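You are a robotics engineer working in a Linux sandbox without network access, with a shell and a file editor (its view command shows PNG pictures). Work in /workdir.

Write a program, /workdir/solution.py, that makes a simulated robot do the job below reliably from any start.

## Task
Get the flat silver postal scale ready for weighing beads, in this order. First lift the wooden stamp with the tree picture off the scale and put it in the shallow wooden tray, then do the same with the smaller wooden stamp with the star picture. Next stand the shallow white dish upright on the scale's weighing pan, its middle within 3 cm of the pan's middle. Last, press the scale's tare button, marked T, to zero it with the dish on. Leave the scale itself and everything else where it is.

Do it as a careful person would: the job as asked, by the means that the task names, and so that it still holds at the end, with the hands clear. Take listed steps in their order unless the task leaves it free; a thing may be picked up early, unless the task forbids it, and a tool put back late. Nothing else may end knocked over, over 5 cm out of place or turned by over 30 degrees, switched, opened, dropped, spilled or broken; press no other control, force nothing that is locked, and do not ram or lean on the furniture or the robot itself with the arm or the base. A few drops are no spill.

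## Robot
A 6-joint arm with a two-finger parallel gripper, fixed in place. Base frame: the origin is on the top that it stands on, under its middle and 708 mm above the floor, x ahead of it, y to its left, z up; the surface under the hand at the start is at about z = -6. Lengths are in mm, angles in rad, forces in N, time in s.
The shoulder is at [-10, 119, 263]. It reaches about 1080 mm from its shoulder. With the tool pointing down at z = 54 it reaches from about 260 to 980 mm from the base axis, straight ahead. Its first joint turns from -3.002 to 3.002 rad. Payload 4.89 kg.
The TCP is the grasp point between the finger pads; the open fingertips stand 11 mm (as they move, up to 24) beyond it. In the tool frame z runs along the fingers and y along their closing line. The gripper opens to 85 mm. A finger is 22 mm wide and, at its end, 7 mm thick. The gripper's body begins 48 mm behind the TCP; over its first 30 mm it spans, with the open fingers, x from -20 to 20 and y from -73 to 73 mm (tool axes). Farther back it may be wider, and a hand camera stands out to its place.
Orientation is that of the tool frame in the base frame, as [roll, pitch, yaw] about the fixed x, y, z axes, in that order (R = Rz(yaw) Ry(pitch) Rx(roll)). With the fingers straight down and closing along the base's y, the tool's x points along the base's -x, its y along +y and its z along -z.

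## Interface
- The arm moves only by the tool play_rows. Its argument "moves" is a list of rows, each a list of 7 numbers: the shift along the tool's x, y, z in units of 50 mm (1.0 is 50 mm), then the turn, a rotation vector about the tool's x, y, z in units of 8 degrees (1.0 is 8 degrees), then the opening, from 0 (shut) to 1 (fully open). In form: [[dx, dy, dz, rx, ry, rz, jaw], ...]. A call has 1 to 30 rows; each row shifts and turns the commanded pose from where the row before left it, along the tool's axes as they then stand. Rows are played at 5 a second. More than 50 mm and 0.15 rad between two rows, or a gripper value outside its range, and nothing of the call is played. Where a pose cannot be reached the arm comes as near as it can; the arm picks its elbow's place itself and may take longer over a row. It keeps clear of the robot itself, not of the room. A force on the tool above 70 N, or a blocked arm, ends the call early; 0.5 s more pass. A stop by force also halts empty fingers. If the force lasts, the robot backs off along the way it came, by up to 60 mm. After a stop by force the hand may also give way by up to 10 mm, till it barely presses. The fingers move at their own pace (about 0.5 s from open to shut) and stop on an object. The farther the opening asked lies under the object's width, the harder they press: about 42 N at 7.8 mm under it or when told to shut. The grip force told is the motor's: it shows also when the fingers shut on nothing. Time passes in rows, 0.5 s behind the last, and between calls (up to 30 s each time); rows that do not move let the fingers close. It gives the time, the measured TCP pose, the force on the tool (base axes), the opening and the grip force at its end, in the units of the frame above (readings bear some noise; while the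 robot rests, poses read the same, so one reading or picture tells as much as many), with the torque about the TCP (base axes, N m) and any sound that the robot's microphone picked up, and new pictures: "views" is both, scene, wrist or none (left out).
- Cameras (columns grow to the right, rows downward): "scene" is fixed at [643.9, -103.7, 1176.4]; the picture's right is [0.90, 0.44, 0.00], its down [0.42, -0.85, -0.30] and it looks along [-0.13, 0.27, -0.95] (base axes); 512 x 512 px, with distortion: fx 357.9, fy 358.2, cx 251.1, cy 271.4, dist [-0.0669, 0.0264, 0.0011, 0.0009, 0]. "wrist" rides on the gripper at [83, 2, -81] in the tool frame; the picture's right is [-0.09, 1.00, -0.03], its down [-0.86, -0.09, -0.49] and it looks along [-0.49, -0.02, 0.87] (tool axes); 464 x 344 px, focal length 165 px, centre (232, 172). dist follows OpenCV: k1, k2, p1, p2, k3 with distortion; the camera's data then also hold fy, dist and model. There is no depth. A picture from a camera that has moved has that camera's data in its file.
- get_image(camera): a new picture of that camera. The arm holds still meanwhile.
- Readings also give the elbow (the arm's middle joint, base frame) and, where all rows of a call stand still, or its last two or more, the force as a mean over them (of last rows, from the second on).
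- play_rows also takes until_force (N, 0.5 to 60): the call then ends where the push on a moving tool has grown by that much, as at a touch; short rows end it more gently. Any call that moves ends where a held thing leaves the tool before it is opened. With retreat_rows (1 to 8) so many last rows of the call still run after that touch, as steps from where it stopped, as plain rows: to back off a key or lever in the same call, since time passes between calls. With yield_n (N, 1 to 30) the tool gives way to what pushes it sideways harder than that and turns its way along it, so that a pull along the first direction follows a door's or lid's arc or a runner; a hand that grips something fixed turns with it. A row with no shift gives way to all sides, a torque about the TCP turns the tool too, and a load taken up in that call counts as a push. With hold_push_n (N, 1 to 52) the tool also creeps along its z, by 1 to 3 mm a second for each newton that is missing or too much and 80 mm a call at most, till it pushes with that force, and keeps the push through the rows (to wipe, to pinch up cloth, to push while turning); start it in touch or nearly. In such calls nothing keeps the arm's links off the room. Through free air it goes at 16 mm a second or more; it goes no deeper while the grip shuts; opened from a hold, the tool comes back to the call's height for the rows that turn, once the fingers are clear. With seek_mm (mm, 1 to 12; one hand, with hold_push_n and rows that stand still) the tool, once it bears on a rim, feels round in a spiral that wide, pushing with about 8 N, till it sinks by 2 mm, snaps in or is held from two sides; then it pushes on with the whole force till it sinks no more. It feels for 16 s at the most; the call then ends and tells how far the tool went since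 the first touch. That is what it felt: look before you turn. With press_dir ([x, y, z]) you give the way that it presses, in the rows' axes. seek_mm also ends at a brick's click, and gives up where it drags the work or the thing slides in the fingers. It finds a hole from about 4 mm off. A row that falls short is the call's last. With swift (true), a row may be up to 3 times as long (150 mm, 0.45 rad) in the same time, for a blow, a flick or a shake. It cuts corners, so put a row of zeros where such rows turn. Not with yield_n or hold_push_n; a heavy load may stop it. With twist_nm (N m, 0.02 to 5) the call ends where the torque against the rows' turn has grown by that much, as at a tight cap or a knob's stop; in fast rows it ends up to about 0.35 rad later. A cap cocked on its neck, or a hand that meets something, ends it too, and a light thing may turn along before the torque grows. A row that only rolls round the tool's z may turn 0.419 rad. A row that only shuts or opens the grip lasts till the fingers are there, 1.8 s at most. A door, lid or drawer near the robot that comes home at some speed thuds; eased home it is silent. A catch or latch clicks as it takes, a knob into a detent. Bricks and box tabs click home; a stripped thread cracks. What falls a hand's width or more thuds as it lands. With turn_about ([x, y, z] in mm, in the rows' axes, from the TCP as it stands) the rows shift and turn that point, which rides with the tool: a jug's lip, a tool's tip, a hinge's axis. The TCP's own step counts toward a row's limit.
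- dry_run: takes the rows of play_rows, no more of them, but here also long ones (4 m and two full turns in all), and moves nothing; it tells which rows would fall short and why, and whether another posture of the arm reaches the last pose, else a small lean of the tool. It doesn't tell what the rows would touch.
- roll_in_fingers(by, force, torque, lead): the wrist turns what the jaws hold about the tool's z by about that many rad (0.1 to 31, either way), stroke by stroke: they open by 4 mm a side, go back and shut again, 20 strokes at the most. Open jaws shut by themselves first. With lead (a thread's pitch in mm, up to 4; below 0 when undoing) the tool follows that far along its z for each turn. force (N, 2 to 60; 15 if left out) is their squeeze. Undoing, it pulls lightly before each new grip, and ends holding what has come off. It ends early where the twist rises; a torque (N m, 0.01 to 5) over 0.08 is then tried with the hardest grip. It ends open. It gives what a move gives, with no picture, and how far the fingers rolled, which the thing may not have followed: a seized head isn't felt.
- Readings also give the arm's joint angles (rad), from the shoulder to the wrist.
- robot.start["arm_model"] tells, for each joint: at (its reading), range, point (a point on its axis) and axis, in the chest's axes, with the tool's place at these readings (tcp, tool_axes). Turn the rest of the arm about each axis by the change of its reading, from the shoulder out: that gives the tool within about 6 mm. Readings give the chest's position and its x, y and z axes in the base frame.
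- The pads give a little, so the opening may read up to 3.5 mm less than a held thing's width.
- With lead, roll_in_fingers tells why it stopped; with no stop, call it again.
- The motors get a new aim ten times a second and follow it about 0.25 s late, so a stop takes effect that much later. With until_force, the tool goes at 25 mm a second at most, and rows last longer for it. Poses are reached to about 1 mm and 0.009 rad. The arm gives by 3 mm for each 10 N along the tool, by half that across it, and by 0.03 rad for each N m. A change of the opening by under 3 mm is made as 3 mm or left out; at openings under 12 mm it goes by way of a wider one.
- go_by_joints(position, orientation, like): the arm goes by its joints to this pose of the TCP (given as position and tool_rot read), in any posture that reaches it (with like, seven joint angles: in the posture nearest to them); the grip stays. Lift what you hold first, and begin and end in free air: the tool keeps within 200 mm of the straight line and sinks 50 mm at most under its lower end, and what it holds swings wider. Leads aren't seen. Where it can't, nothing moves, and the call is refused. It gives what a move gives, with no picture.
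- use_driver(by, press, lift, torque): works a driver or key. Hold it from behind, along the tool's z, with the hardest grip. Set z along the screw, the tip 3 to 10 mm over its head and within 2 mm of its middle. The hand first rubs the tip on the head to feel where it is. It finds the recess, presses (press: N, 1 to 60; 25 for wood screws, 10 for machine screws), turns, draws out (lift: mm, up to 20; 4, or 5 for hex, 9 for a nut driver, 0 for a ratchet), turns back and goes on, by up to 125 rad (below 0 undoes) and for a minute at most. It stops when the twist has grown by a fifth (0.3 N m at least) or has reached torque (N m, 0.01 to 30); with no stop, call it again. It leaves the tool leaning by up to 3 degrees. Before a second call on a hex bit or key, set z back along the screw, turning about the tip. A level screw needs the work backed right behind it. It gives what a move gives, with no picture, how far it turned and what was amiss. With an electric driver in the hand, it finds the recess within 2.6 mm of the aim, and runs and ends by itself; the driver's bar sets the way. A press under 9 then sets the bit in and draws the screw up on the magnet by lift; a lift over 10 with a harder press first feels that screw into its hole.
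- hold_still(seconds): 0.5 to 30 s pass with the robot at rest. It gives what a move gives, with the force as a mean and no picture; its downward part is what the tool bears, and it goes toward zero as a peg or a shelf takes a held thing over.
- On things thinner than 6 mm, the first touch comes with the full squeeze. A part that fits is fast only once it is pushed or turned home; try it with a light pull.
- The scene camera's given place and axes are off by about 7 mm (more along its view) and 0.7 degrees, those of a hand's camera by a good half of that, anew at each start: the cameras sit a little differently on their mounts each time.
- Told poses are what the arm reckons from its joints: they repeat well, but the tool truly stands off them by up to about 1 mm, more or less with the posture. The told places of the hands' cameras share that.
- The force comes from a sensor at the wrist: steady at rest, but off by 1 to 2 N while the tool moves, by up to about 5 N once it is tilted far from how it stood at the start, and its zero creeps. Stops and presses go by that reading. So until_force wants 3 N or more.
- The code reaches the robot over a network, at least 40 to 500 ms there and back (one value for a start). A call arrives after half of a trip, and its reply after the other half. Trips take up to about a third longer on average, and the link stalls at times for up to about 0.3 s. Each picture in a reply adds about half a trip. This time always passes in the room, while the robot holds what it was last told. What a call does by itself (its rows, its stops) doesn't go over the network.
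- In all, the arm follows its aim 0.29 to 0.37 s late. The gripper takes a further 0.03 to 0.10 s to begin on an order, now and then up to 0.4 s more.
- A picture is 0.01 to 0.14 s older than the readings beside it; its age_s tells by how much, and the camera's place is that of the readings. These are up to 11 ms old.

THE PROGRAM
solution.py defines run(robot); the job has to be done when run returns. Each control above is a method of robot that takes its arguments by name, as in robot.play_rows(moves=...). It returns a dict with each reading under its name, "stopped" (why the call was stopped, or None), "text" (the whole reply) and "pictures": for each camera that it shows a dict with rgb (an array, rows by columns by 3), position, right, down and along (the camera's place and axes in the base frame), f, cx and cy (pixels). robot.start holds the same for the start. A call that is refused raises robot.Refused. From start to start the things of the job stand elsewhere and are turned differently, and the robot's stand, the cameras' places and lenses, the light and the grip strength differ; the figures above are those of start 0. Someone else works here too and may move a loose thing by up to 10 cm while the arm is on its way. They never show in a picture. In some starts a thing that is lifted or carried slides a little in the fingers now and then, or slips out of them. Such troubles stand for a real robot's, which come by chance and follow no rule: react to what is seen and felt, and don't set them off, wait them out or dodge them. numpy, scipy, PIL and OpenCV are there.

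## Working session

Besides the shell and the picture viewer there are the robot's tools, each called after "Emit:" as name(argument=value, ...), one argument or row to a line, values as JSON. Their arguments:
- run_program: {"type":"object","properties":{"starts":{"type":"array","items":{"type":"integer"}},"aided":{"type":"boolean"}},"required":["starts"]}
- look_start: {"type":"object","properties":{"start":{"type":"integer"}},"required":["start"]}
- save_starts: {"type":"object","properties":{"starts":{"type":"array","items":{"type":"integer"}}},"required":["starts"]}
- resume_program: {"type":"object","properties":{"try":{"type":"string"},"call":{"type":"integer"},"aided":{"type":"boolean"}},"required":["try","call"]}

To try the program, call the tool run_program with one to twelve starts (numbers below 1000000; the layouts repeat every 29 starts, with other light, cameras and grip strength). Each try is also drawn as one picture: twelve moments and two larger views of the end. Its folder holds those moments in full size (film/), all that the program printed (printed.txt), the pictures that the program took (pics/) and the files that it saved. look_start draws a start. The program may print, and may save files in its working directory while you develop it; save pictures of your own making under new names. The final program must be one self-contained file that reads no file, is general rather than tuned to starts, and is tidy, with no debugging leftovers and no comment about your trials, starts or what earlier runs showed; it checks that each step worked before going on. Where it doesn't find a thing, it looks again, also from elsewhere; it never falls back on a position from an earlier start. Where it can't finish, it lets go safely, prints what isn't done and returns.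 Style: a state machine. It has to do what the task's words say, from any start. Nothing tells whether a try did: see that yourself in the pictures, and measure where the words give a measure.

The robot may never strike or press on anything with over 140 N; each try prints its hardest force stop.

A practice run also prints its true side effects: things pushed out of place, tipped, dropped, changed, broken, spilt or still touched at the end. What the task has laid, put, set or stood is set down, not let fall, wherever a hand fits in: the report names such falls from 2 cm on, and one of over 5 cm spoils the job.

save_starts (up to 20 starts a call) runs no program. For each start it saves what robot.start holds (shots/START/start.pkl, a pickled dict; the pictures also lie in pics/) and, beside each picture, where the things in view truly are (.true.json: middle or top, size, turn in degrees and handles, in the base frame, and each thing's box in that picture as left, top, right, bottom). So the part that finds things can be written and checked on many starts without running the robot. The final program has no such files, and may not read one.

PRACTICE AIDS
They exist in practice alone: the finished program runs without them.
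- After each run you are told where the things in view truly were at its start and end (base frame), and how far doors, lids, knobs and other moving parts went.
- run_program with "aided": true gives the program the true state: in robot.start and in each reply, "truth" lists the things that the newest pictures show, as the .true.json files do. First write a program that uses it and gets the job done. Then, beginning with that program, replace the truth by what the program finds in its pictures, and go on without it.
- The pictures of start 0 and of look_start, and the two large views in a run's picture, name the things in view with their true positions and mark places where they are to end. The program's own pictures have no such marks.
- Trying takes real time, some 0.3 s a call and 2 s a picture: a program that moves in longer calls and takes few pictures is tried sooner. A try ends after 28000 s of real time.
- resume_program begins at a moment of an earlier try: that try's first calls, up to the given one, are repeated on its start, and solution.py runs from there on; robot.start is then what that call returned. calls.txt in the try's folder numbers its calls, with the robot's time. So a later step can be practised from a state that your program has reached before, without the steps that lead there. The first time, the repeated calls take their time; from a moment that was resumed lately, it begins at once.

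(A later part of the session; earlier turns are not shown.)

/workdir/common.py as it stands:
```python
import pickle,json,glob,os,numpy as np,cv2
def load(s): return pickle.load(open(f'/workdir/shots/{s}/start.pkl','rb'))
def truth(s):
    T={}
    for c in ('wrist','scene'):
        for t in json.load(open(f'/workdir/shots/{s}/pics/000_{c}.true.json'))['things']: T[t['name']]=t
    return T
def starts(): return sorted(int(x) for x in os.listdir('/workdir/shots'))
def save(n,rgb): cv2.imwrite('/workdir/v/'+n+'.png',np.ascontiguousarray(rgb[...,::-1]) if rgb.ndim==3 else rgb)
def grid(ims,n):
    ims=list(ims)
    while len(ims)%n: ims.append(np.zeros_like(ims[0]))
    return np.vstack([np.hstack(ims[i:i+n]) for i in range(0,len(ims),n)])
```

View /workdir/v/a.png

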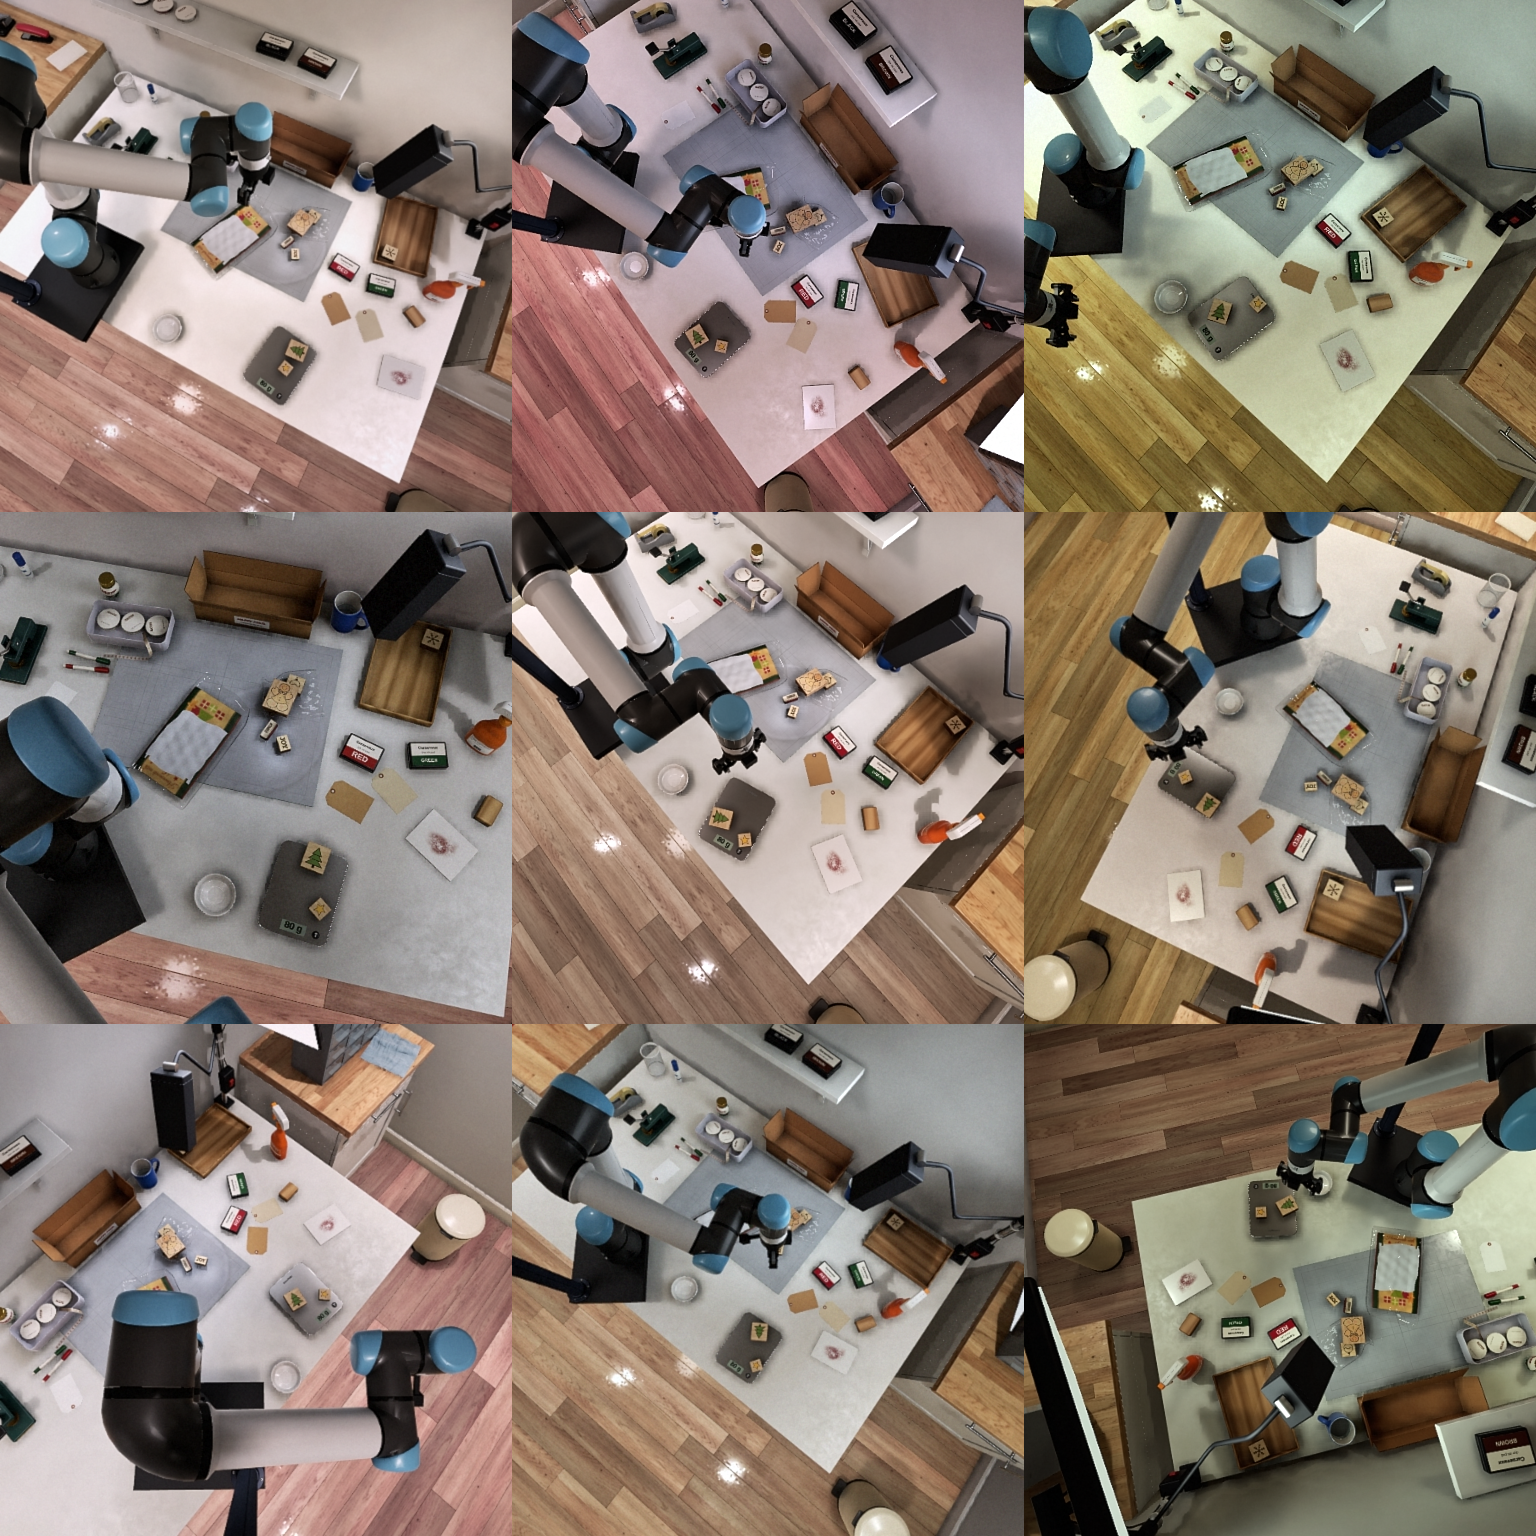

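View /workdir/v/b.png

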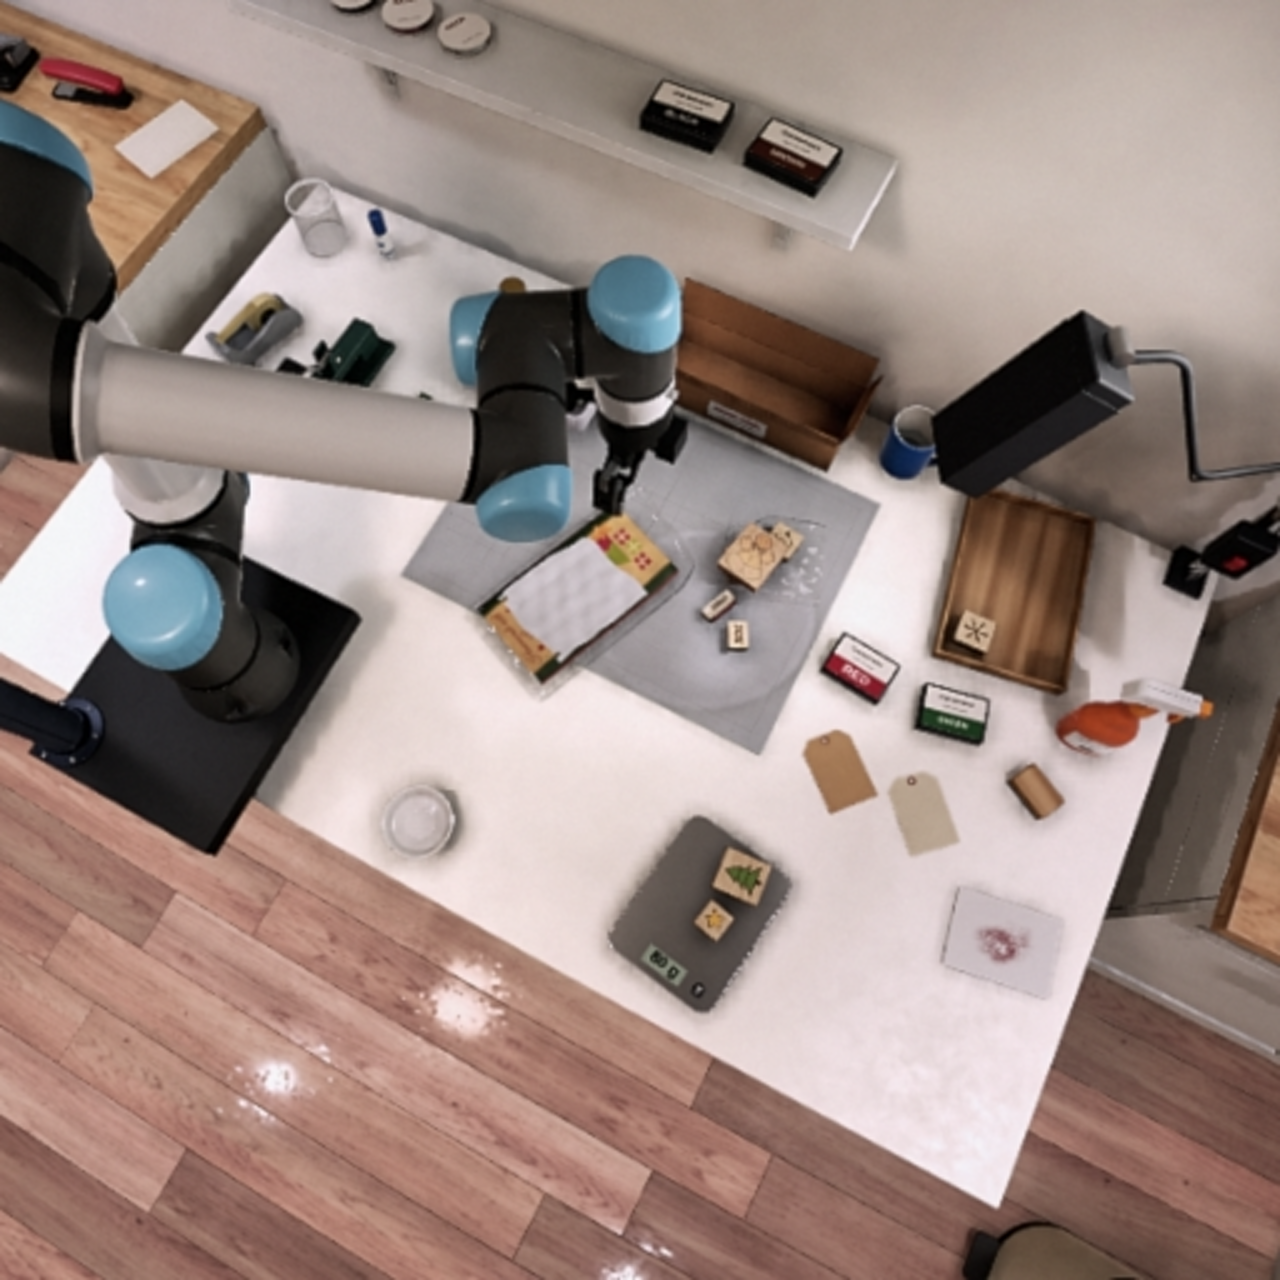

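```bash
cd /workdir; cat >> common.py <<'E'
def project(pic,P):
    d=np.asarray(P,float)-pic['position']
    z=d@pic['along']; z=np.where(z>1,z,np.nan)
    x=d@pic['right']/z; y=d@pic['down']/z
    if pic.get('dist') is not None:
        k1,k2,p1,p2,k3=pic['dist']; r=x*x+y*y; g=1+r*(k1+r*(k2+r*k3))
        x,y=x*g+2*p1*x*y+p2*(r+2*x*x), y*g+p1*(r+2*y*y)+2*p2*x*y
    return np.stack([pic['cx']+pic['f']*x,pic['cy']+pic.get('fy',pic['f'])*y],-1)
def top(pic,c,half,res,z):
    n=int(2*half/res); a=(np.arange(n)-(n-1)/2)*res
    X,Y=np.meshgrid(c[0]+a,c[1]-a)
    uv=np.nan_to_num(project(pic,np.stack([X,Y,np.full_like(X,z)],-1)),nan=-99).astype(np.float32)
    return cv2.remap(pic['rgb'],uv[...,0]-.5,uv[...,1]-.5,cv2.INTER_CUBIC)
E
python3 -c "
from common import *
ims=[]
for s in range(40):
    T=truth(s);d=load(s);t=T['wooden stamp tray'];c=np.array(t['top'])
    im=top(d['pictures']['scene'],c,200,2,c[2]+15).copy()
    px=lambda p:(int(round(100+(p[0]-c[0])/2)),int(round(100-(p[1]-c[1])/2)))
    ax=np.array(d['arm_model']['point'][0])
    cv2.circle(im,px(ax),1053//2,(0,255,0),1)
    cv2.putText(im,str(s),(3,15),0,.5,(0,0,255),2)
    sn=[v for k,v in T.items() if 'snow' in k]
    if s<29: print(s,ax,d['chest position'],sn and (sn[0]['centre'],sn[0]['size']))
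    ims.append(im)
save('a',grid(ims,8))
names=set()
for s in range(40): names|=set(truth(s))
print(names)
"
```

```text
0 [60.  0.  0.] [-0.0, -0.1, 263.1] []
1 [60.  0.  0.] [-0.1, -0.0, 263.0] []
2 [60.  0.  0.] [-0.1, -0.2, 263.0] []
3 [60.  0.  0.] [-0.0, 0.2, 262.9] []
4 [60.  0.  0.] [0.0, -0.0, 262.9] []
5 [60.  0.  0.] [0.1, 0.0, 263.2] []
6 [60.  0.  0.] [-0.1, 0.0, 263.0] []
7 [60.  0.  0.] [0.2, -0.0, 262.9] []
8 [60.  0.  0.] [0.1, 0.1, 262.8] []
9 [60.  0.  0.] [0.1, -0.0, 263.2] []
10 [60.  0.  0.] [-0.0, 0.0, 262.9] []
11 [60.  0.  0.] [0.0, -0.1, 263.1] []
12 [60.  0.  0.] [0.0, 0.1, 263.0] []
13 [60.  0.  0.] [-0.1, 0.1, 263.3] []
14 [60.  0.  0.] [0.2, 0.1, 262.9] []
15 [60.  0.  0.] [-0.2, 0.1, 262.9] []
16 [60.  0.  0.] [0.2, 0.0, 263.0] []
17 [60.  0.  0.] [0.1, -0.0, 263.1] []
18 [60.  0.  0.] [0.1, -0.0, 262.9] []
19 [60.  0.  0.] [0.1, 0.1, 262.9] []
20 [60.  0.  0.] [-0.1, -0.0, 262.9] []
21 [60.  0.  0.] [-0.1, 0.2, 263.0] []
22 [60.  0.  0.] [0.0, -0.1, 263.0] []
23 [60.  0.  0.] [0.0, -0.1, 262.8] []
24 [60.  0.  0.] [-0.3, -0.0, 263.0] []
25 [60.  0.  0.] [0.1, 0.0, 263.0] []
26 [60.  0.  0.] [0.1, 0.0, 263.2] []
27 [60.  0.  0.] [0.1, -0.1, 263.0] []
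28 [60.  0.  0.] [-0.0, -0.1, 262.8] []
{'felt wiping block', 'ink mixing tile', 'cream chipboard tag', 'tree stamp', 'bauble stamp', 'red marker cap', 'red ink pad', 'star stamp', 'mailing box front flap', 'wooden stamp tray', 'paper gift bag', 'gingerbread stamp', 'heart ribbon', 'postal scale tare button', 'joy stamp', 'white wrapping paper', 'brown chipboard tag', 'postal scale pan', 'bead dish', 'holly stamp', 'red ink pad lid', 'postal scale', 'small cellophane bag', 'glass craft board', 'humbug stamp', 'ribbon spool', 'large cellophane bag'}
```

View /workdir/v/a.png

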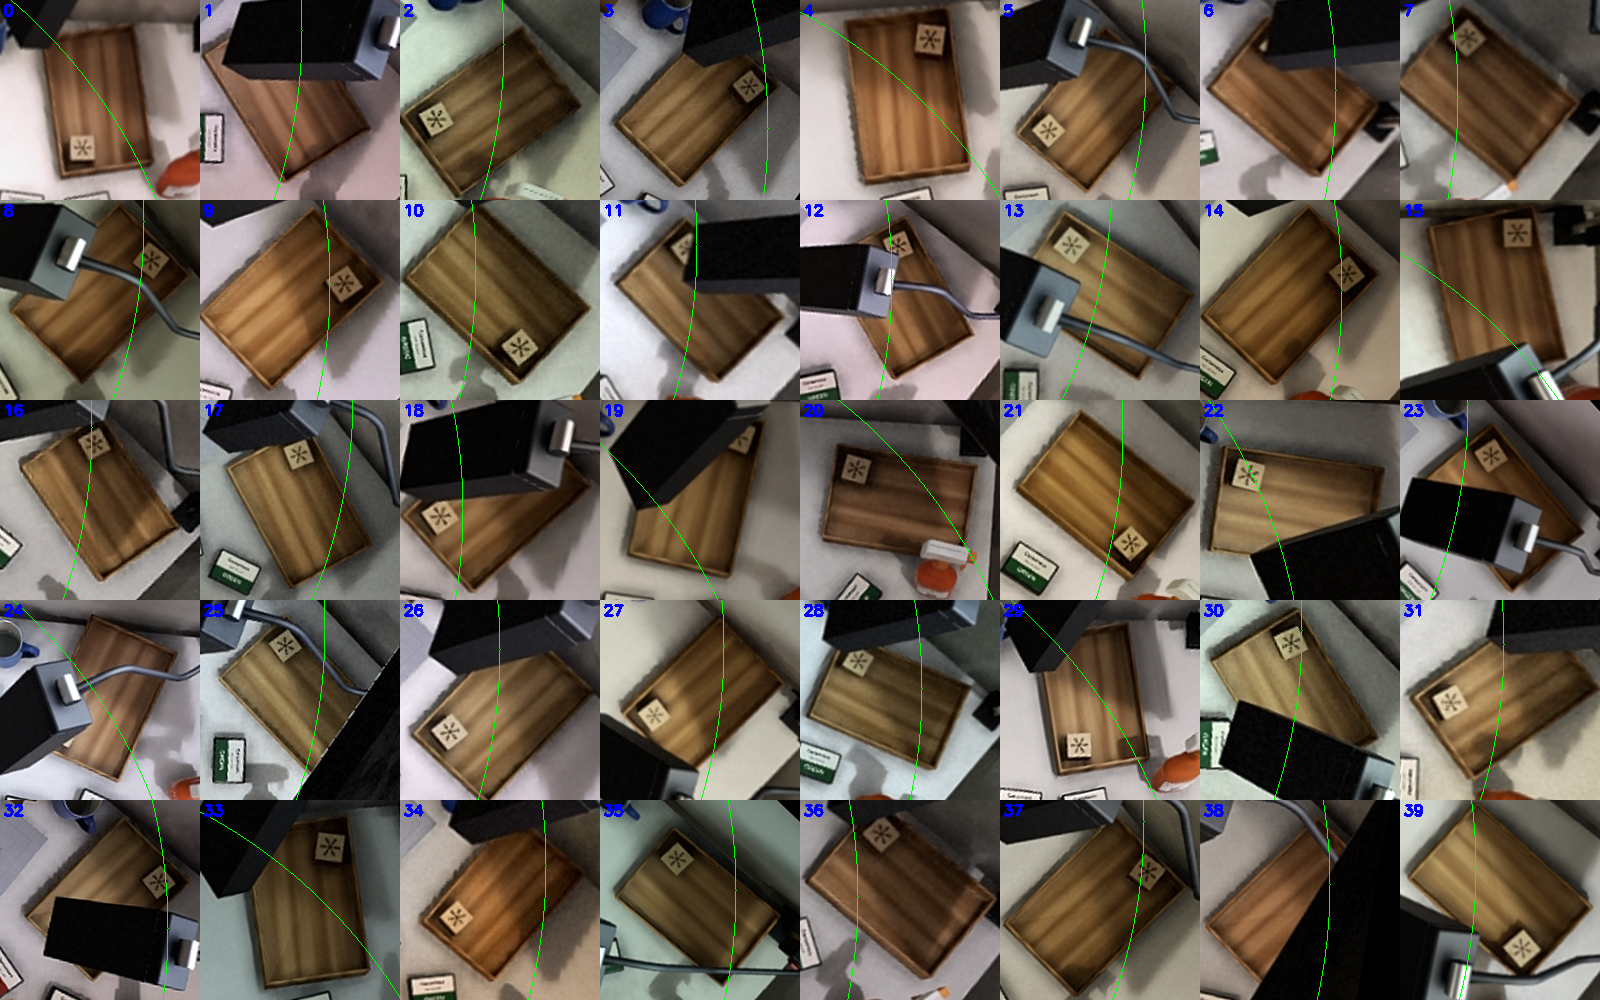

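```bash
cd /workdir; mkdir -p src; cat > src/base0.py <<'E'
import numpy as np, cv2, pickle
from scipy.spatial.transform import Rotation as Rot
UP=np.array([0,0,1.])
def turn(v): return Rot.from_rotvec(v).as_matrix()
def hand_axes(heading,lean):
    c,s=np.cos(heading),np.sin(heading)
    h=np.array([c,s,0.]); z=h*np.sin(lean)-UP*np.cos(lean); x=h*np.cos(lean)+UP*np.sin(lean)
    return np.stack([x,np.cross(z,x),z],1)
class Arm:
    def __init__(s,robot):
        s.robot=robot; st=robot.start; m=st['arm_model']
        P=np.array(m['point']);A=np.array(m['axis'])
        s.origin=P[0]+np.array(st['chest position'])
        flat=lambda d:np.linalg.norm(d-A[1]*(d@A[1]))
        s.upper=flat(P[3]-P[1]);s.fore=flat(P[4]-P[3]);s.link=flat(P[6]-P[4]);s.side=(P[6]-P[0])@A[1];s.tool=np.linalg.norm(m['tcp']-P[6])
        s.range=np.array(m['range'])[[0,1,3,4,5,6]]
        s.jaw=1.;s.note(st)
    def note(s,r):
        s.last=r;s.p=np.array(r['position']);s.R=Rot.from_euler('xyz',r['tool_rot']).as_matrix();return r
    def ik(s,p,R):
        W=p-s.tool*R[:,2]-s.origin
        q1=np.arctan2(W[1],W[0])-np.arcsin(min(1,s.side/np.hypot(*W[:2])))
        u=np.array([np.cos(q1),np.sin(q1),0]);v=np.cross(UP,u)
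        e=np.cross(R[:,2],v);e/=np.linalg.norm(e)
        pitch=np.arctan2(e[2],e@u);q5=np.arccos(R[:,2]@v);q6=np.arctan2(-R[:,0]@np.cross(R[:,2],e),-R[:,0]@e)
        w=W-s.link*e;r,h=w@u,w[2]
        c=(r*r+h*h-s.upper**2-s.fore**2)/(2*s.upper*s.fore)
        q3=np.arccos(np.clip(c,-1,1));q2=np.arctan2(r,h)-np.arctan2(s.fore*np.sin(q3),s.upper+s.fore*np.cos(q3))
        return np.array([q1,q2,q3,pitch+q2+q3,q5,q6])
    def wrist(s,p,R):
        q=s.ik(p,R);return np.array([q[3]-q[1]-q[2],q[4],q[5]])
    def axes(s,p,w):
        L=turn([0,-w[0],0])@turn([np.pi/2-w[1],0,0])@turn([0,0,-w[2]])@np.diag([-1.,1,-1])
        d=p-s.origin
        q1=np.arctan2(d[1],d[0])-np.arcsin(np.clip((s.side+s.tool*L[1,2])/np.hypot(*d[:2]),-1,1))
        return turn([0,0,q1])@L
    def rows(s,poses,jaw):
        p,R=s.p,s.R;out=[]
        for q,S in poses:
            out.append([*(R.T@(q-p)/50),*(Rot.from_matrix(R.T@S).as_rotvec()/np.radians(8)),jaw]);p,R=q,S
        return [[float(x) for x in r] for r in out]
    def go(s,p,R,jaw=None,step=45,**kw):
        if jaw is not None:s.jaw=jaw
        p=np.array(p,float);w0,w1=s.wrist(s.p,s.R),s.wrist(p,R)
        cyl=lambda p:np.array([np.hypot(*(p-s.origin)[:2]),np.arctan2(*(p-s.origin)[1::-1]),p[2]])
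        a,b=cyl(s.p),cyl(p)
        n=1
        while True:
            ps=[]
            for t in np.arange(1,n+1)/n:
                c=a+(b-a)*t;q=np.array([s.origin[0]+c[0]*np.cos(c[1]),s.origin[1]+c[0]*np.sin(c[1]),c[2]])
                ps.append((q,s.axes(q,w0+(w1-w0)*t)))
            rows=s.rows(ps,s.jaw);A=np.array(rows)
            if np.linalg.norm(A[:,:3],axis=1).max()*50<step and np.linalg.norm(A[:,3:6],axis=1).max()<1.03:break
            n+=1
        for i in range(0,n,30):
            k=dict(kw)
            if i+30<n:k.pop('views',None)
            r=s.note(s.robot.play_rows(moves=s.rows(ps[i:i+30],s.jaw),**k))
            if r['stopped']:break
        print('go',p.round(1),'err',(s.p-p).round(2),Rot.from_matrix(R.T@s.R).as_rotvec().round(4),r['stopped'],r['contact_force'],r['gripper_width'],r['joint angles'],s.ik(s.p,s.R).round(3))
        return r
E
cat > src/ex1.py <<'E'
def run(robot):
    a=Arm(robot);T={t['name']:t for t in robot.start['truth']}
    w=robot.start['pictures']['wrist'];cam=a.R.T@(w['position']-a.p);al=a.R.T@w['along']
    log=[]
    def look(c,dist,head,lean,views='wrist',jaw=None):
        c=np.array(c,float);az=np.arctan2(c[1],c[0]-60)
        R=hand_axes(az+np.radians(head),np.radians(lean));p=c-R@al*dist-R@cam
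        r=a.go(p,R,views=views,jaw=jaw);log.append(r);return r
    pan=T['postal scale pan']['top'];dish=T['bead dish']['centre'];tray=np.array(T['wooden stamp tray']['top'])
    look(dish,260,-90,10)
    look(dish,170,-90,0)
    look(dish,170,-90,30)
    look(pan,300,-50,30)
    r=look(pan,190,-50,30)
    print(r['text']);print(r.keys())
    look(pan,190,-100,30,jaw=.5)
    look(pan,190,-100,0,jaw=0)
    look(pan,260,20,30,jaw=1)
    u=tray-[60,0,0];u[2]=0;u/=np.linalg.norm(u)
    R=hand_axes(np.arctan2(u[1],u[0])+.1,np.radians(45))
    for r_,z in((850,150),(980,120),(1040,90),(1052,80)):
        log.append(a.go(np.array([60,0,z])+u*r_,R,views='both'))
    print(robot.dry_run(moves=[[0,0,.1,0,0,0,1]]*6)['text'])
    pickle.dump(log,open('log.pkl','wb'))
E
cat src/base0.py src/ex1.py > solution.py
python3 -c "
from common import *
save('a',grid([cv2.resize(load(s)['pictures']['scene']['rgb'],None,fx=1.5,fy=1.5,interpolation=cv2.INTER_CUBIC) for s in (3,32)],2))
for s in range(40):
    T=truth(s)
    if 'postal scale' in T: print(s,T['postal scale'],T['postal scale pan'],T.get('postal scale tare button'))
    if 'bauble stamp' in T: print(s,T['bauble stamp'])
" | cut -c1-450 | head -8
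```

```text
1 {'name': 'bauble stamp', 'centre': [801.0, 25.0, 15.0], 'size': [47.0, 47.0, 24.0], 'yaw': -53.0, 'tilt': 0, 'foot_top_z': [2.0, 27.0], 'box': [301, 208, 315, 226]}
3 {'name': 'postal scale', 'centre': [478.0, -311.0, 2.0], 'size': [158.0, 204.0, 17.0], 'yaw': -45.0, 'tilt': 0, 'foot_top_z': [-6.0, 11.0], 'box': [257, 328, 348, 435]} {'name': 'postal scale pan', 'top': [490.0, -299.0, 11.0], 'size': [135.0, 130.0], 'yaw': -45.0} {'name': 'postal scale tare button', 'centre': [457.0, -403.0, 12.0], 'handles': [[457.0, -403.0, 13.0]], 'moves': 'slides', 'axis': [0.0, 0.0, -1.0], 'now': -0.0, 'shut_open': [0.0,
4 {'name': 'postal scale', 'centre': [581.0, 42.0, 3.0], 'size': [180.0, 233.0, 19.0], 'yaw': 23.0, 'tilt': 0, 'foot_top_z': [-6.0, 13.0], 'box': [186, 266, 264, 349]} {'name': 'postal scale pan', 'top': [574.0, 60.0, 13.0], 'size': [155.0, 148.0], 'yaw': 23.0} {'name': 'postal scale tare button', 'centre': [671.0, -19.0, 14.0], 'handles': [[671.0, -19.0, 16.0]], 'moves': 'slides', 'axis': [0.0, 0.0, -1.0], 'now': -0.0, 'shut_open': [0.0, 2.0], '
5 {'name': 'postal scale', 'centre': [469.0, -382.0, 8.0], 'size': [159.0, 205.0, 17.0], 'yaw': -52.0, 'tilt': 0, 'foot_top_z': [0.0, 17.0], 'box': [133, 235, 212, 306]} {'name': 'postal scale pan', 'top': [482.0, -372.0, 17.0], 'size': [136.0, 131.0], 'yaw': -52.0} {'name': 'postal scale tare button', 'centre': [437.0, -472.0, 18.0], 'handles': [[437.0, -472.0, 19.0]], 'moves': 'slides', 'axis': [0.0, 0.0, -1.0], 'now': -0.0, 'shut_open': [0.0, 
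6 {'name': 'postal scale', 'centre': [416.0, -358.0, 5.0], 'size': [160.0, 207.0, 17.0], 'yaw': -48.0, 'tilt': 0, 'foot_top_z': [-4.0, 13.0], 'box': [269, 238, 343, 311]} {'name': 'postal scale pan', 'top': [428.0, -346.0, 13.0], 'size': [137.0, 132.0], 'yaw': -48.0} None
7 {'name': 'bauble stamp', 'centre': [774.0, 134.0, 19.0], 'size': [48.0, 48.0, 25.0], 'yaw': -47.0, 'tilt': 0, 'foot_top_z': [6.0, 31.0], 'box': [287, 185, 301, 201]}
8 {'name': 'postal scale', 'centre': [347.0, -428.0, 7.0], 'size': [177.0, 229.0, 19.0], 'yaw': -61.0, 'tilt': 0, 'foot_top_z': [-2.0, 16.0], 'box': [224, 155, 273, 213]} {'name': 'postal scale pan', 'top': [364.0, -419.0, 16.0], 'size': [152.0, 146.0], 'yaw': -61.0} {'name': 'postal scale tare button', 'centre': [297.0, -522.0, 17.0], 'handles': [[297.0, -522.0, 19.0]], 'moves': 'slides', 'axis': [0.0, 0.0, -1.0], 'now': -0.0, 'shut_open': [0.0,
9 {'name': 'postal scale', 'centre': [413.0, -365.0, 8.0], 'size': [180.0, 232.0, 19.0], 'yaw': -60.0, 'tilt': 0, 'foot_top_z': [-1.0, 18.0], 'box': [136, 269, 214, 336]} {'name': 'postal scale pan', 'top': [429.0, -355.0, 18.0], 'size': [154.0, 148.0], 'yaw': -60.0} {'name': 'postal scale tare button', 'centre': [364.0, -461.0, 19.0], 'handles': [[364.0, -461.0, 20.0]], 'moves': 'slides', 'axis': [0.0, 0.0, -1.0], 'now': -0.0, 'shut_open': [0.0,
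```

View /workdir/v/a.png

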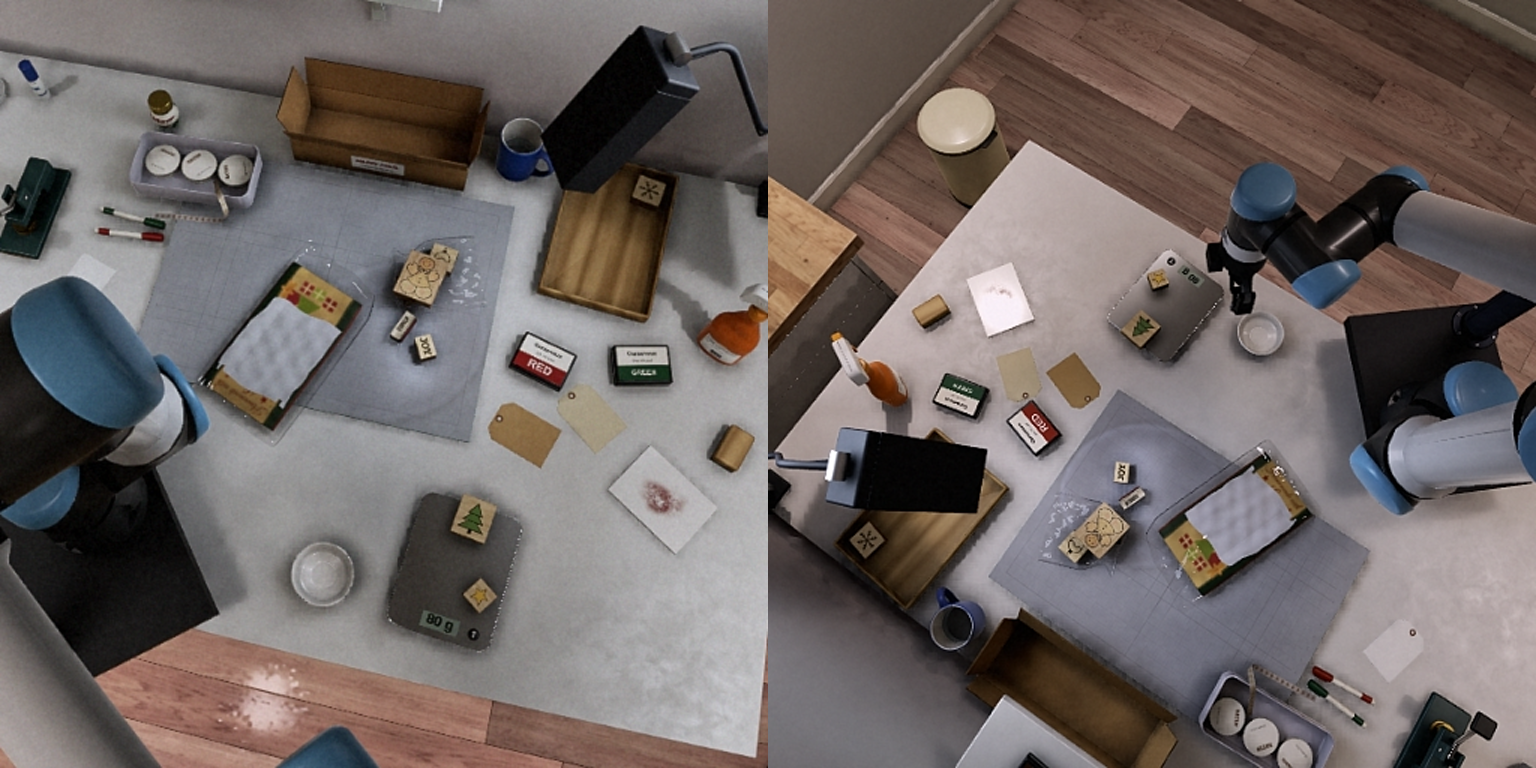

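```bash
cd /workdir; cat >> common.py <<'E'
def ray(pic,uv):
    K=np.array([[pic['f'],0,pic['cx']],[0,pic.get('fy',pic['f']),pic['cy']],[0,0,1]])
    x,y=cv2.undistortPoints(np.array([[uv]],float),K,pic.get('dist'))[0,0]
    d=pic['along']+x*pic['right']+y*pic['down'];return d/np.linalg.norm(d)
def tri(*obs):
    A=np.zeros((3,3));b=np.zeros(3)
    for p,uv in obs:
        d=ray(p,uv);M=np.eye(3)-np.outer(d,d);A+=M;b+=M@p['position']
    X=np.linalg.solve(A,b);return X.round(1),[float(np.linalg.norm(project(p,X)-uv).round(1)) for p,uv in obs]
E
python3 -c "
from common import *
a,b=[load(s)['pictures']['scene'] for s in (3,32)]
for n,p,q in [('lamp joint',(677,50),(838,465)),('lamp low corner',(563,190),(976,513)),('lamp low corner',(563,190),(988,452)),('lamp corner',(595,192),(985,450)),('lamp corner',(541,135),(976,513)),('mug',(521,137),(955,624)),('dish',(322,573),(1260,333))]:
    print(n,tri((a,np.array(p)/1.5),(b,(np.array(q)-[768,0])/1.5)))
"
```

```text
lamp joint (array([889.6,  31.4, 529.4]), [5.2, 5.1])
lamp low corner (array([840.7,  72.3, 211.7]), [1.7, 1.5])
lamp low corner (array([772.1,   7.3, 366.3]), [2.8, 2.5])
lamp corner (array([792.6,  -4.6, 359.8]), [6.4, 5.7])
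lamp corner (array([789.9,  85.7, 365.9]), [3.6, 3.5])
mug (array([919. , 253.1,  53.1]), [2.6, 2.6])
dish (array([ 302.9, -235.8,  -10.5]), [2.7, 2.1])
```

Emit:
run_program(
  starts=[0],
  aided=true,
)

```text
start 0: the program ran to its end; ended at 33 s after 13 calls; force stops 0; side effects: none; picture: runs/003_start0/film.png
truly, at the start (base frame, mm): tree stamp middle [736.0, 57.0, 22.0], turned 93.0 degrees; wooden stamp tray top [921.0, 600.0, 0.0], turned 99.0 degrees; star stamp middle [728.0, -7.0, 22.0], turned 166.0 degrees; bead dish middle [338.0, -65.0, 9.0], turned 92.0 degrees; postal scale pan top [712.0, 14.0, 11.0], turned -9.0 degrees; postal scale tare button middle [747.0, -89.0, 12.0], slid to -0.0 (shut 0.0, open 2.0); large cellophane bag middle [392.0, 314.0, 12.0]; white wrapping paper middle [369.0, 301.0, 14.0]; paper gift bag middle [372.0, 313.0, 7.0]; glass craft board middle [417.0, 432.0, -3.0], turned -1.0 degrees; gingerbread stamp middle [571.0, 457.0, 33.0], turned -101.0 degrees; humbug stamp middle [559.0, 379.0, 9.0], turned -113.0 degrees; holly stamp middle [561.0, 450.0, 11.0], turned -61.0 degrees; joy stamp middle [599.0, 350.0, 11.0], turned -63.0 degrees; small cellophane bag middle [597.0, 480.0, 9.0]; mailing box front flap middle [459.0, 645.0, 88.0], turned to 116.0 degrees (shut 0.0, open 116.0)
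truly, at the end (base frame, mm): tree stamp middle [736.0, 57.0, 22.0], turned 93.0 degrees; wooden stamp tray top [921.0, 600.0, 0.0], turned 99.0 degrees; star stamp middle [728.0, -7.0, 22.0], turned 166.0 degrees; bead dish middle [338.0, -65.0, 9.0], turned 92.0 degrees; postal scale pan top [712.0, 14.0, 11.0], turned -9.0 degrees; postal scale tare button middle [747.0, -89.0, 12.0], slid to -0.0 (shut 0.0, open 2.0); wooden stamp tray middle [921.0, 600.0, 7.0], turned 99.0 degrees; snowflake stamp middle [889.0, 502.0, 11.0], turned 92.0 degrees; small spray bottle middle [1086.0, 439.0, 98.0], turned -174.0 degrees; green ink pad lid middle [905.0, 382.0, 8.0], turned 11.0 degrees; green ink pad middle [905.0, 382.0, 2.0], turned 11.0 degrees; video light switch middle [1143.0, 691.0, 128.0], turned to 12.0 degrees (shut -12.0, open 12.0); water mug middle [719.0, 727.0, 38.0], turned 9.0 degrees; red ink pad lid middle [768.0, 386.0, 8.0], turned -7.0 degrees; felt wiping block middle [1042.0, 332.0, 6.0], turned -29.0 degrees; mailing box right flap middle [618.0, 710.0, 84.0], turned to 106.0 degrees (shut 0.0, open 106.0)
truly, parts that move: postal scale tare button slides from 0 (shut) to 2 (open) mm: -0 at the start, -0 to -0 on the way, -0 at the end; mailing box front flap turns from 0 (shut) to 116 (open) degrees: 116 at the start, 116 to 116 on the way, 116 at the end; mailing box right flap turns from 0 (shut) to 106 (open) degrees: 106 at the start, 106 to 106 on the way, 106 at the end; video light switch turns from -12 (shut) to 12 (open) degrees: 12 at the start, 12 to 12 on the way, 12 at the end
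 [-0.89  1.2   0.97] [-0.0005  0.0014 -0.0019] None [-1.2, 0.4, 0.5] 85.2 [-0.012, 0.424, 0.0, 1.934, 2.726, 1.953, -2.377] [-0.077  0.618  2.006  3.016  1.929 -2.441]
go [689.6  36.   89.1] err [ 0.54  0.06 -0.06] [ 0.0032  0.0014 -0.0028] None [-1.3, 0.0, 1.0] 85.2 [-0.012, 0.651, 0.0, 1.963, 2.988, 1.951, -2.379] [-0.077  0.885  1.96   3.239  1.926 -2.443]
t: 11.4
position: [690.1, 36.1, 89.0]
tool_rot: [-3.14, -0.525, -0.848]
contact_force: [-1.3, 0.0, 1.0]
moment: [0.04, -0.12, 0.07]
gripper_width: 85.2
gripper_force: 0.0
joint angles: [-0.012, 0.651, 0.0, 1.963, 2.988, 1.951, -2.379]
elbow: [318.2, 3.8, 600.9]
joints allow a turn about the tool's z of: [5.411, -0.698]
chest position: [-0.0, -0.1, 263.1]
chest axes: [[1.0, 0.0, 0.0], [0.0, 1.0, 0.0], [0.0, 0.0, 1.0]]
dict_keys(['stopped', 'text', 't', 'position', 'tool_rot', 'contact_force', 'moment', 'gripper_width', 'gripper_force', 'joint angles', 'elbow', "joints allow a turn about the tool's z of", 'chest position', 'chest axes', 'truth', 'pictures'])
go [714.5  45.4  89.1] err [-0.46  0.04  0.24] [0.0035 0.0004 0.0036] None [-1.7, -0.4, 0.9] 42.8 [0.045, 0.749, 0.0, 1.562, 2.201, 2.084, -1.34] [-0.028  0.819  1.759  2.51   2.091 -1.425]
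go [707.9   2.6  94.3] err [ 0.83  0.07 -0.59] [-0.0056 -0.007   0.0011] None [0.0, 0.2, 0.1] 0.0 [-0.206, 0.632, 0.0, 1.696, 2.323, 1.564, -1.623] [-0.205  0.756  1.843  2.593  1.564 -1.622]
go [683.9  -1.1 159. ] err [-0.28 -0.08  0.66] [-0.0069  0.0034  0.0022] None [0.7, 0.3, -0.1] 85.2 [-0.351, 0.429, 0.0, 2.1, 2.946, 1.236, 2.494] [-0.29   0.697  2.08   3.211  1.263  2.554]
go [757.4 486.  150. ] err [-1.77  0.33 -1.1 ] [ 0.0009 -0.0054 -0.0045] None [1.3, -0.1, -0.7] 85.2 [0.386, 0.867, 0.0, 1.517, 3.138, 1.344, 2.902] [0.417 1.112 1.326 3.196 1.366 2.927]
go [864.  560.3 120. ] err [-1.13  0.8   0.  ] [-0.0004  0.0036  0.004 ] None [1.0, -0.6, -0.3] 85.2 [0.422, 1.175, 0.0, 0.948, 2.89, 1.368, 2.941] [0.446 1.466 0.6   2.837 1.386 2.958]
go [913.3 594.6  90. ] err [ 0.04  0.4  -0.1 ] [ 0.006  -0.0014 -0.0024] None [1.3, -0.6, -0.1] 85.2 [0.433, 1.419, 0.0, 0.504, 2.686, 1.372, 2.941] [0.454 1.774 0.    2.54  1.386 2.957]
go [923.1 601.5  80. ] err [0.4  0.24 0.5 ] [-0.0018 -0.0004  0.0054] None [1.0, -0.2, 0.1] 85.2 [0.436, 1.503, 0.0, 0.354, 2.621, 1.381, 2.951] [0.457 1.782 0.    2.551 1.396 2.967]
would fall short: row 5, 6 (row 5: joint 3 at its end (1 is at the shoulder); short by 4.0 mm and 0.0 rad; no clear posture reaches the last pose from here)
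```

```bash
cd /workdir; ls runs/003_start0 runs/003_start0/*/ | head -70 | tr '\n' ' '; cat runs/003_start0/calls.txt | cut -c1-150 | head -5; python3 -c "
from common import *
L=pickle.load(open('runs/003_start0/log.pkl','rb'))
save('a',grid([r['pictures']['wrist']['rgb'] for r in L],3))
seen=set()
for r in L:
    for t in r['truth']:
        if t['name'] not in seen and 'size' in t: seen.add(t['name']);print(t['name'],t.get('centre'),t['size'],t.get('foot_top_z'))
print([t for t in L[-1]['truth'] if 'tray' in t['name']])
"
```

```text
runs/003_start0: calls.txt film film.png log.pkl pics printed.txt solution.py  runs/003_start0/film/: 00_0s.png 01_5s.png 02_5s.png 03_11s.png 04_23s.png 05_27s.png 06_27s.png 07_30s.png 08_31s.png 09_33s.png 10_33s.png 11_33s.png  runs/003_start0/pics/: 000_scene.json 000_scene.png 000_wrist.json 000_wrist.png 001_wrist.json 001_wrist.png 002_wrist.json 002_wrist.png 004_wrist.json 004_wrist.png 005_wrist.json 005_wrist.png 006_wrist.json 006_wrist.png 008_wrist.json 008_wrist.png 009_wrist.json 009_wrist.png 010_wrist.json 010_wrist.png 012_scene.json 012_scene.png 012_wrist.json 012_wrist.png 013_scene.json 013_scene.png 013_wrist.json 013_wrist.png 014_scene.json 014_scene.png 014_wrist.json 014_wrist.png 015_scene.json 015_scene.png 015_wrist.json 015_wrist.png 1 3.6 s play_rows
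2 5.0 s play_rows
3 6.8 s play_rows
4 9.8 s play_rows
5 11.4 s play_rows
tree stamp [736.0, 57.0, 22.0] [53.0, 59.0, 22.0] [11.0, 33.0]
wooden stamp tray None [262.0, 170.0] None
star stamp [728.0, -7.0, 22.0] [35.0, 35.0, 22.0] [11.0, 33.0]
bead dish [338.0, -65.0, 9.0] [92.0, 90.0, 29.0] [-6.0, 23.0]
postal scale pan None [135.0, 129.0] None
postal scale [710.0, -3.0, 3.0] [157.0, 203.0, 17.0] [-6.0, 11.0]
brown chipboard tag [796.0, 246.0, -5.0] [102.0, 70.0, 1.0] [-6.0, -4.0]
cream chipboard tag [918.0, 243.0, -5.0] [102.0, 70.0, 1.0] [-6.0, -4.0]
joy stamp [599.0, 350.0, 11.0] [37.0, 26.0, 22.0] [0.0, 22.0]
red ink pad lid [768.0, 386.0, 8.0] [91.0, 65.0, 12.0] [2.0, 13.0]
humbug stamp [559.0, 379.0, 9.0] [48.0, 18.0, 22.0] [0.0, 17.0]
ink mixing tile [1070.0, 134.0, -3.0] [139.0, 102.0, 6.0] [-6.0, 1.0]
green ink pad lid [905.0, 382.0, 8.0] [91.0, 65.0, 12.0] [2.0, 13.0]
green ink pad [905.0, 382.0, 2.0] [91.0, 65.0, 15.0] [-6.0, 9.0]
red ink pad [768.0, 386.0, 2.0] [91.0, 65.0, 15.0] [-6.0, 9.0]
snowflake stamp [889.0, 502.0, 11.0] [47.0, 47.0, 22.0] [0.0, 22.0]
bauble stamp [598.0, 508.0, 11.0] [42.0, 42.0, 22.0] [0.0, 22.0]
water mug [719.0, 727.0, 38.0] [107.0, 72.0, 88.0] [-6.0, 82.0]
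small spray bottle [1086.0, 439.0, 98.0] [91.0, 48.0, 208.0] [-6.0, 202.0]
felt wiping block [1042.0, 332.0, 6.0] [65.0, 42.0, 24.0] [-6.0, 18.0]
[{'name': 'wooden stamp tray', 'top': [921.0, 600.0, 0.0], 'size': [262.0, 170.0], 'yaw': 99.0}, {'name': 'wooden stamp tray', 'centre': [921.0, 600.0, 7.0], 'size': [277.0, 185.0, 26.0], 'yaw': 99.0, 'tilt': 0, 'foot_top_z': [-6.0, 20.0]}]
```

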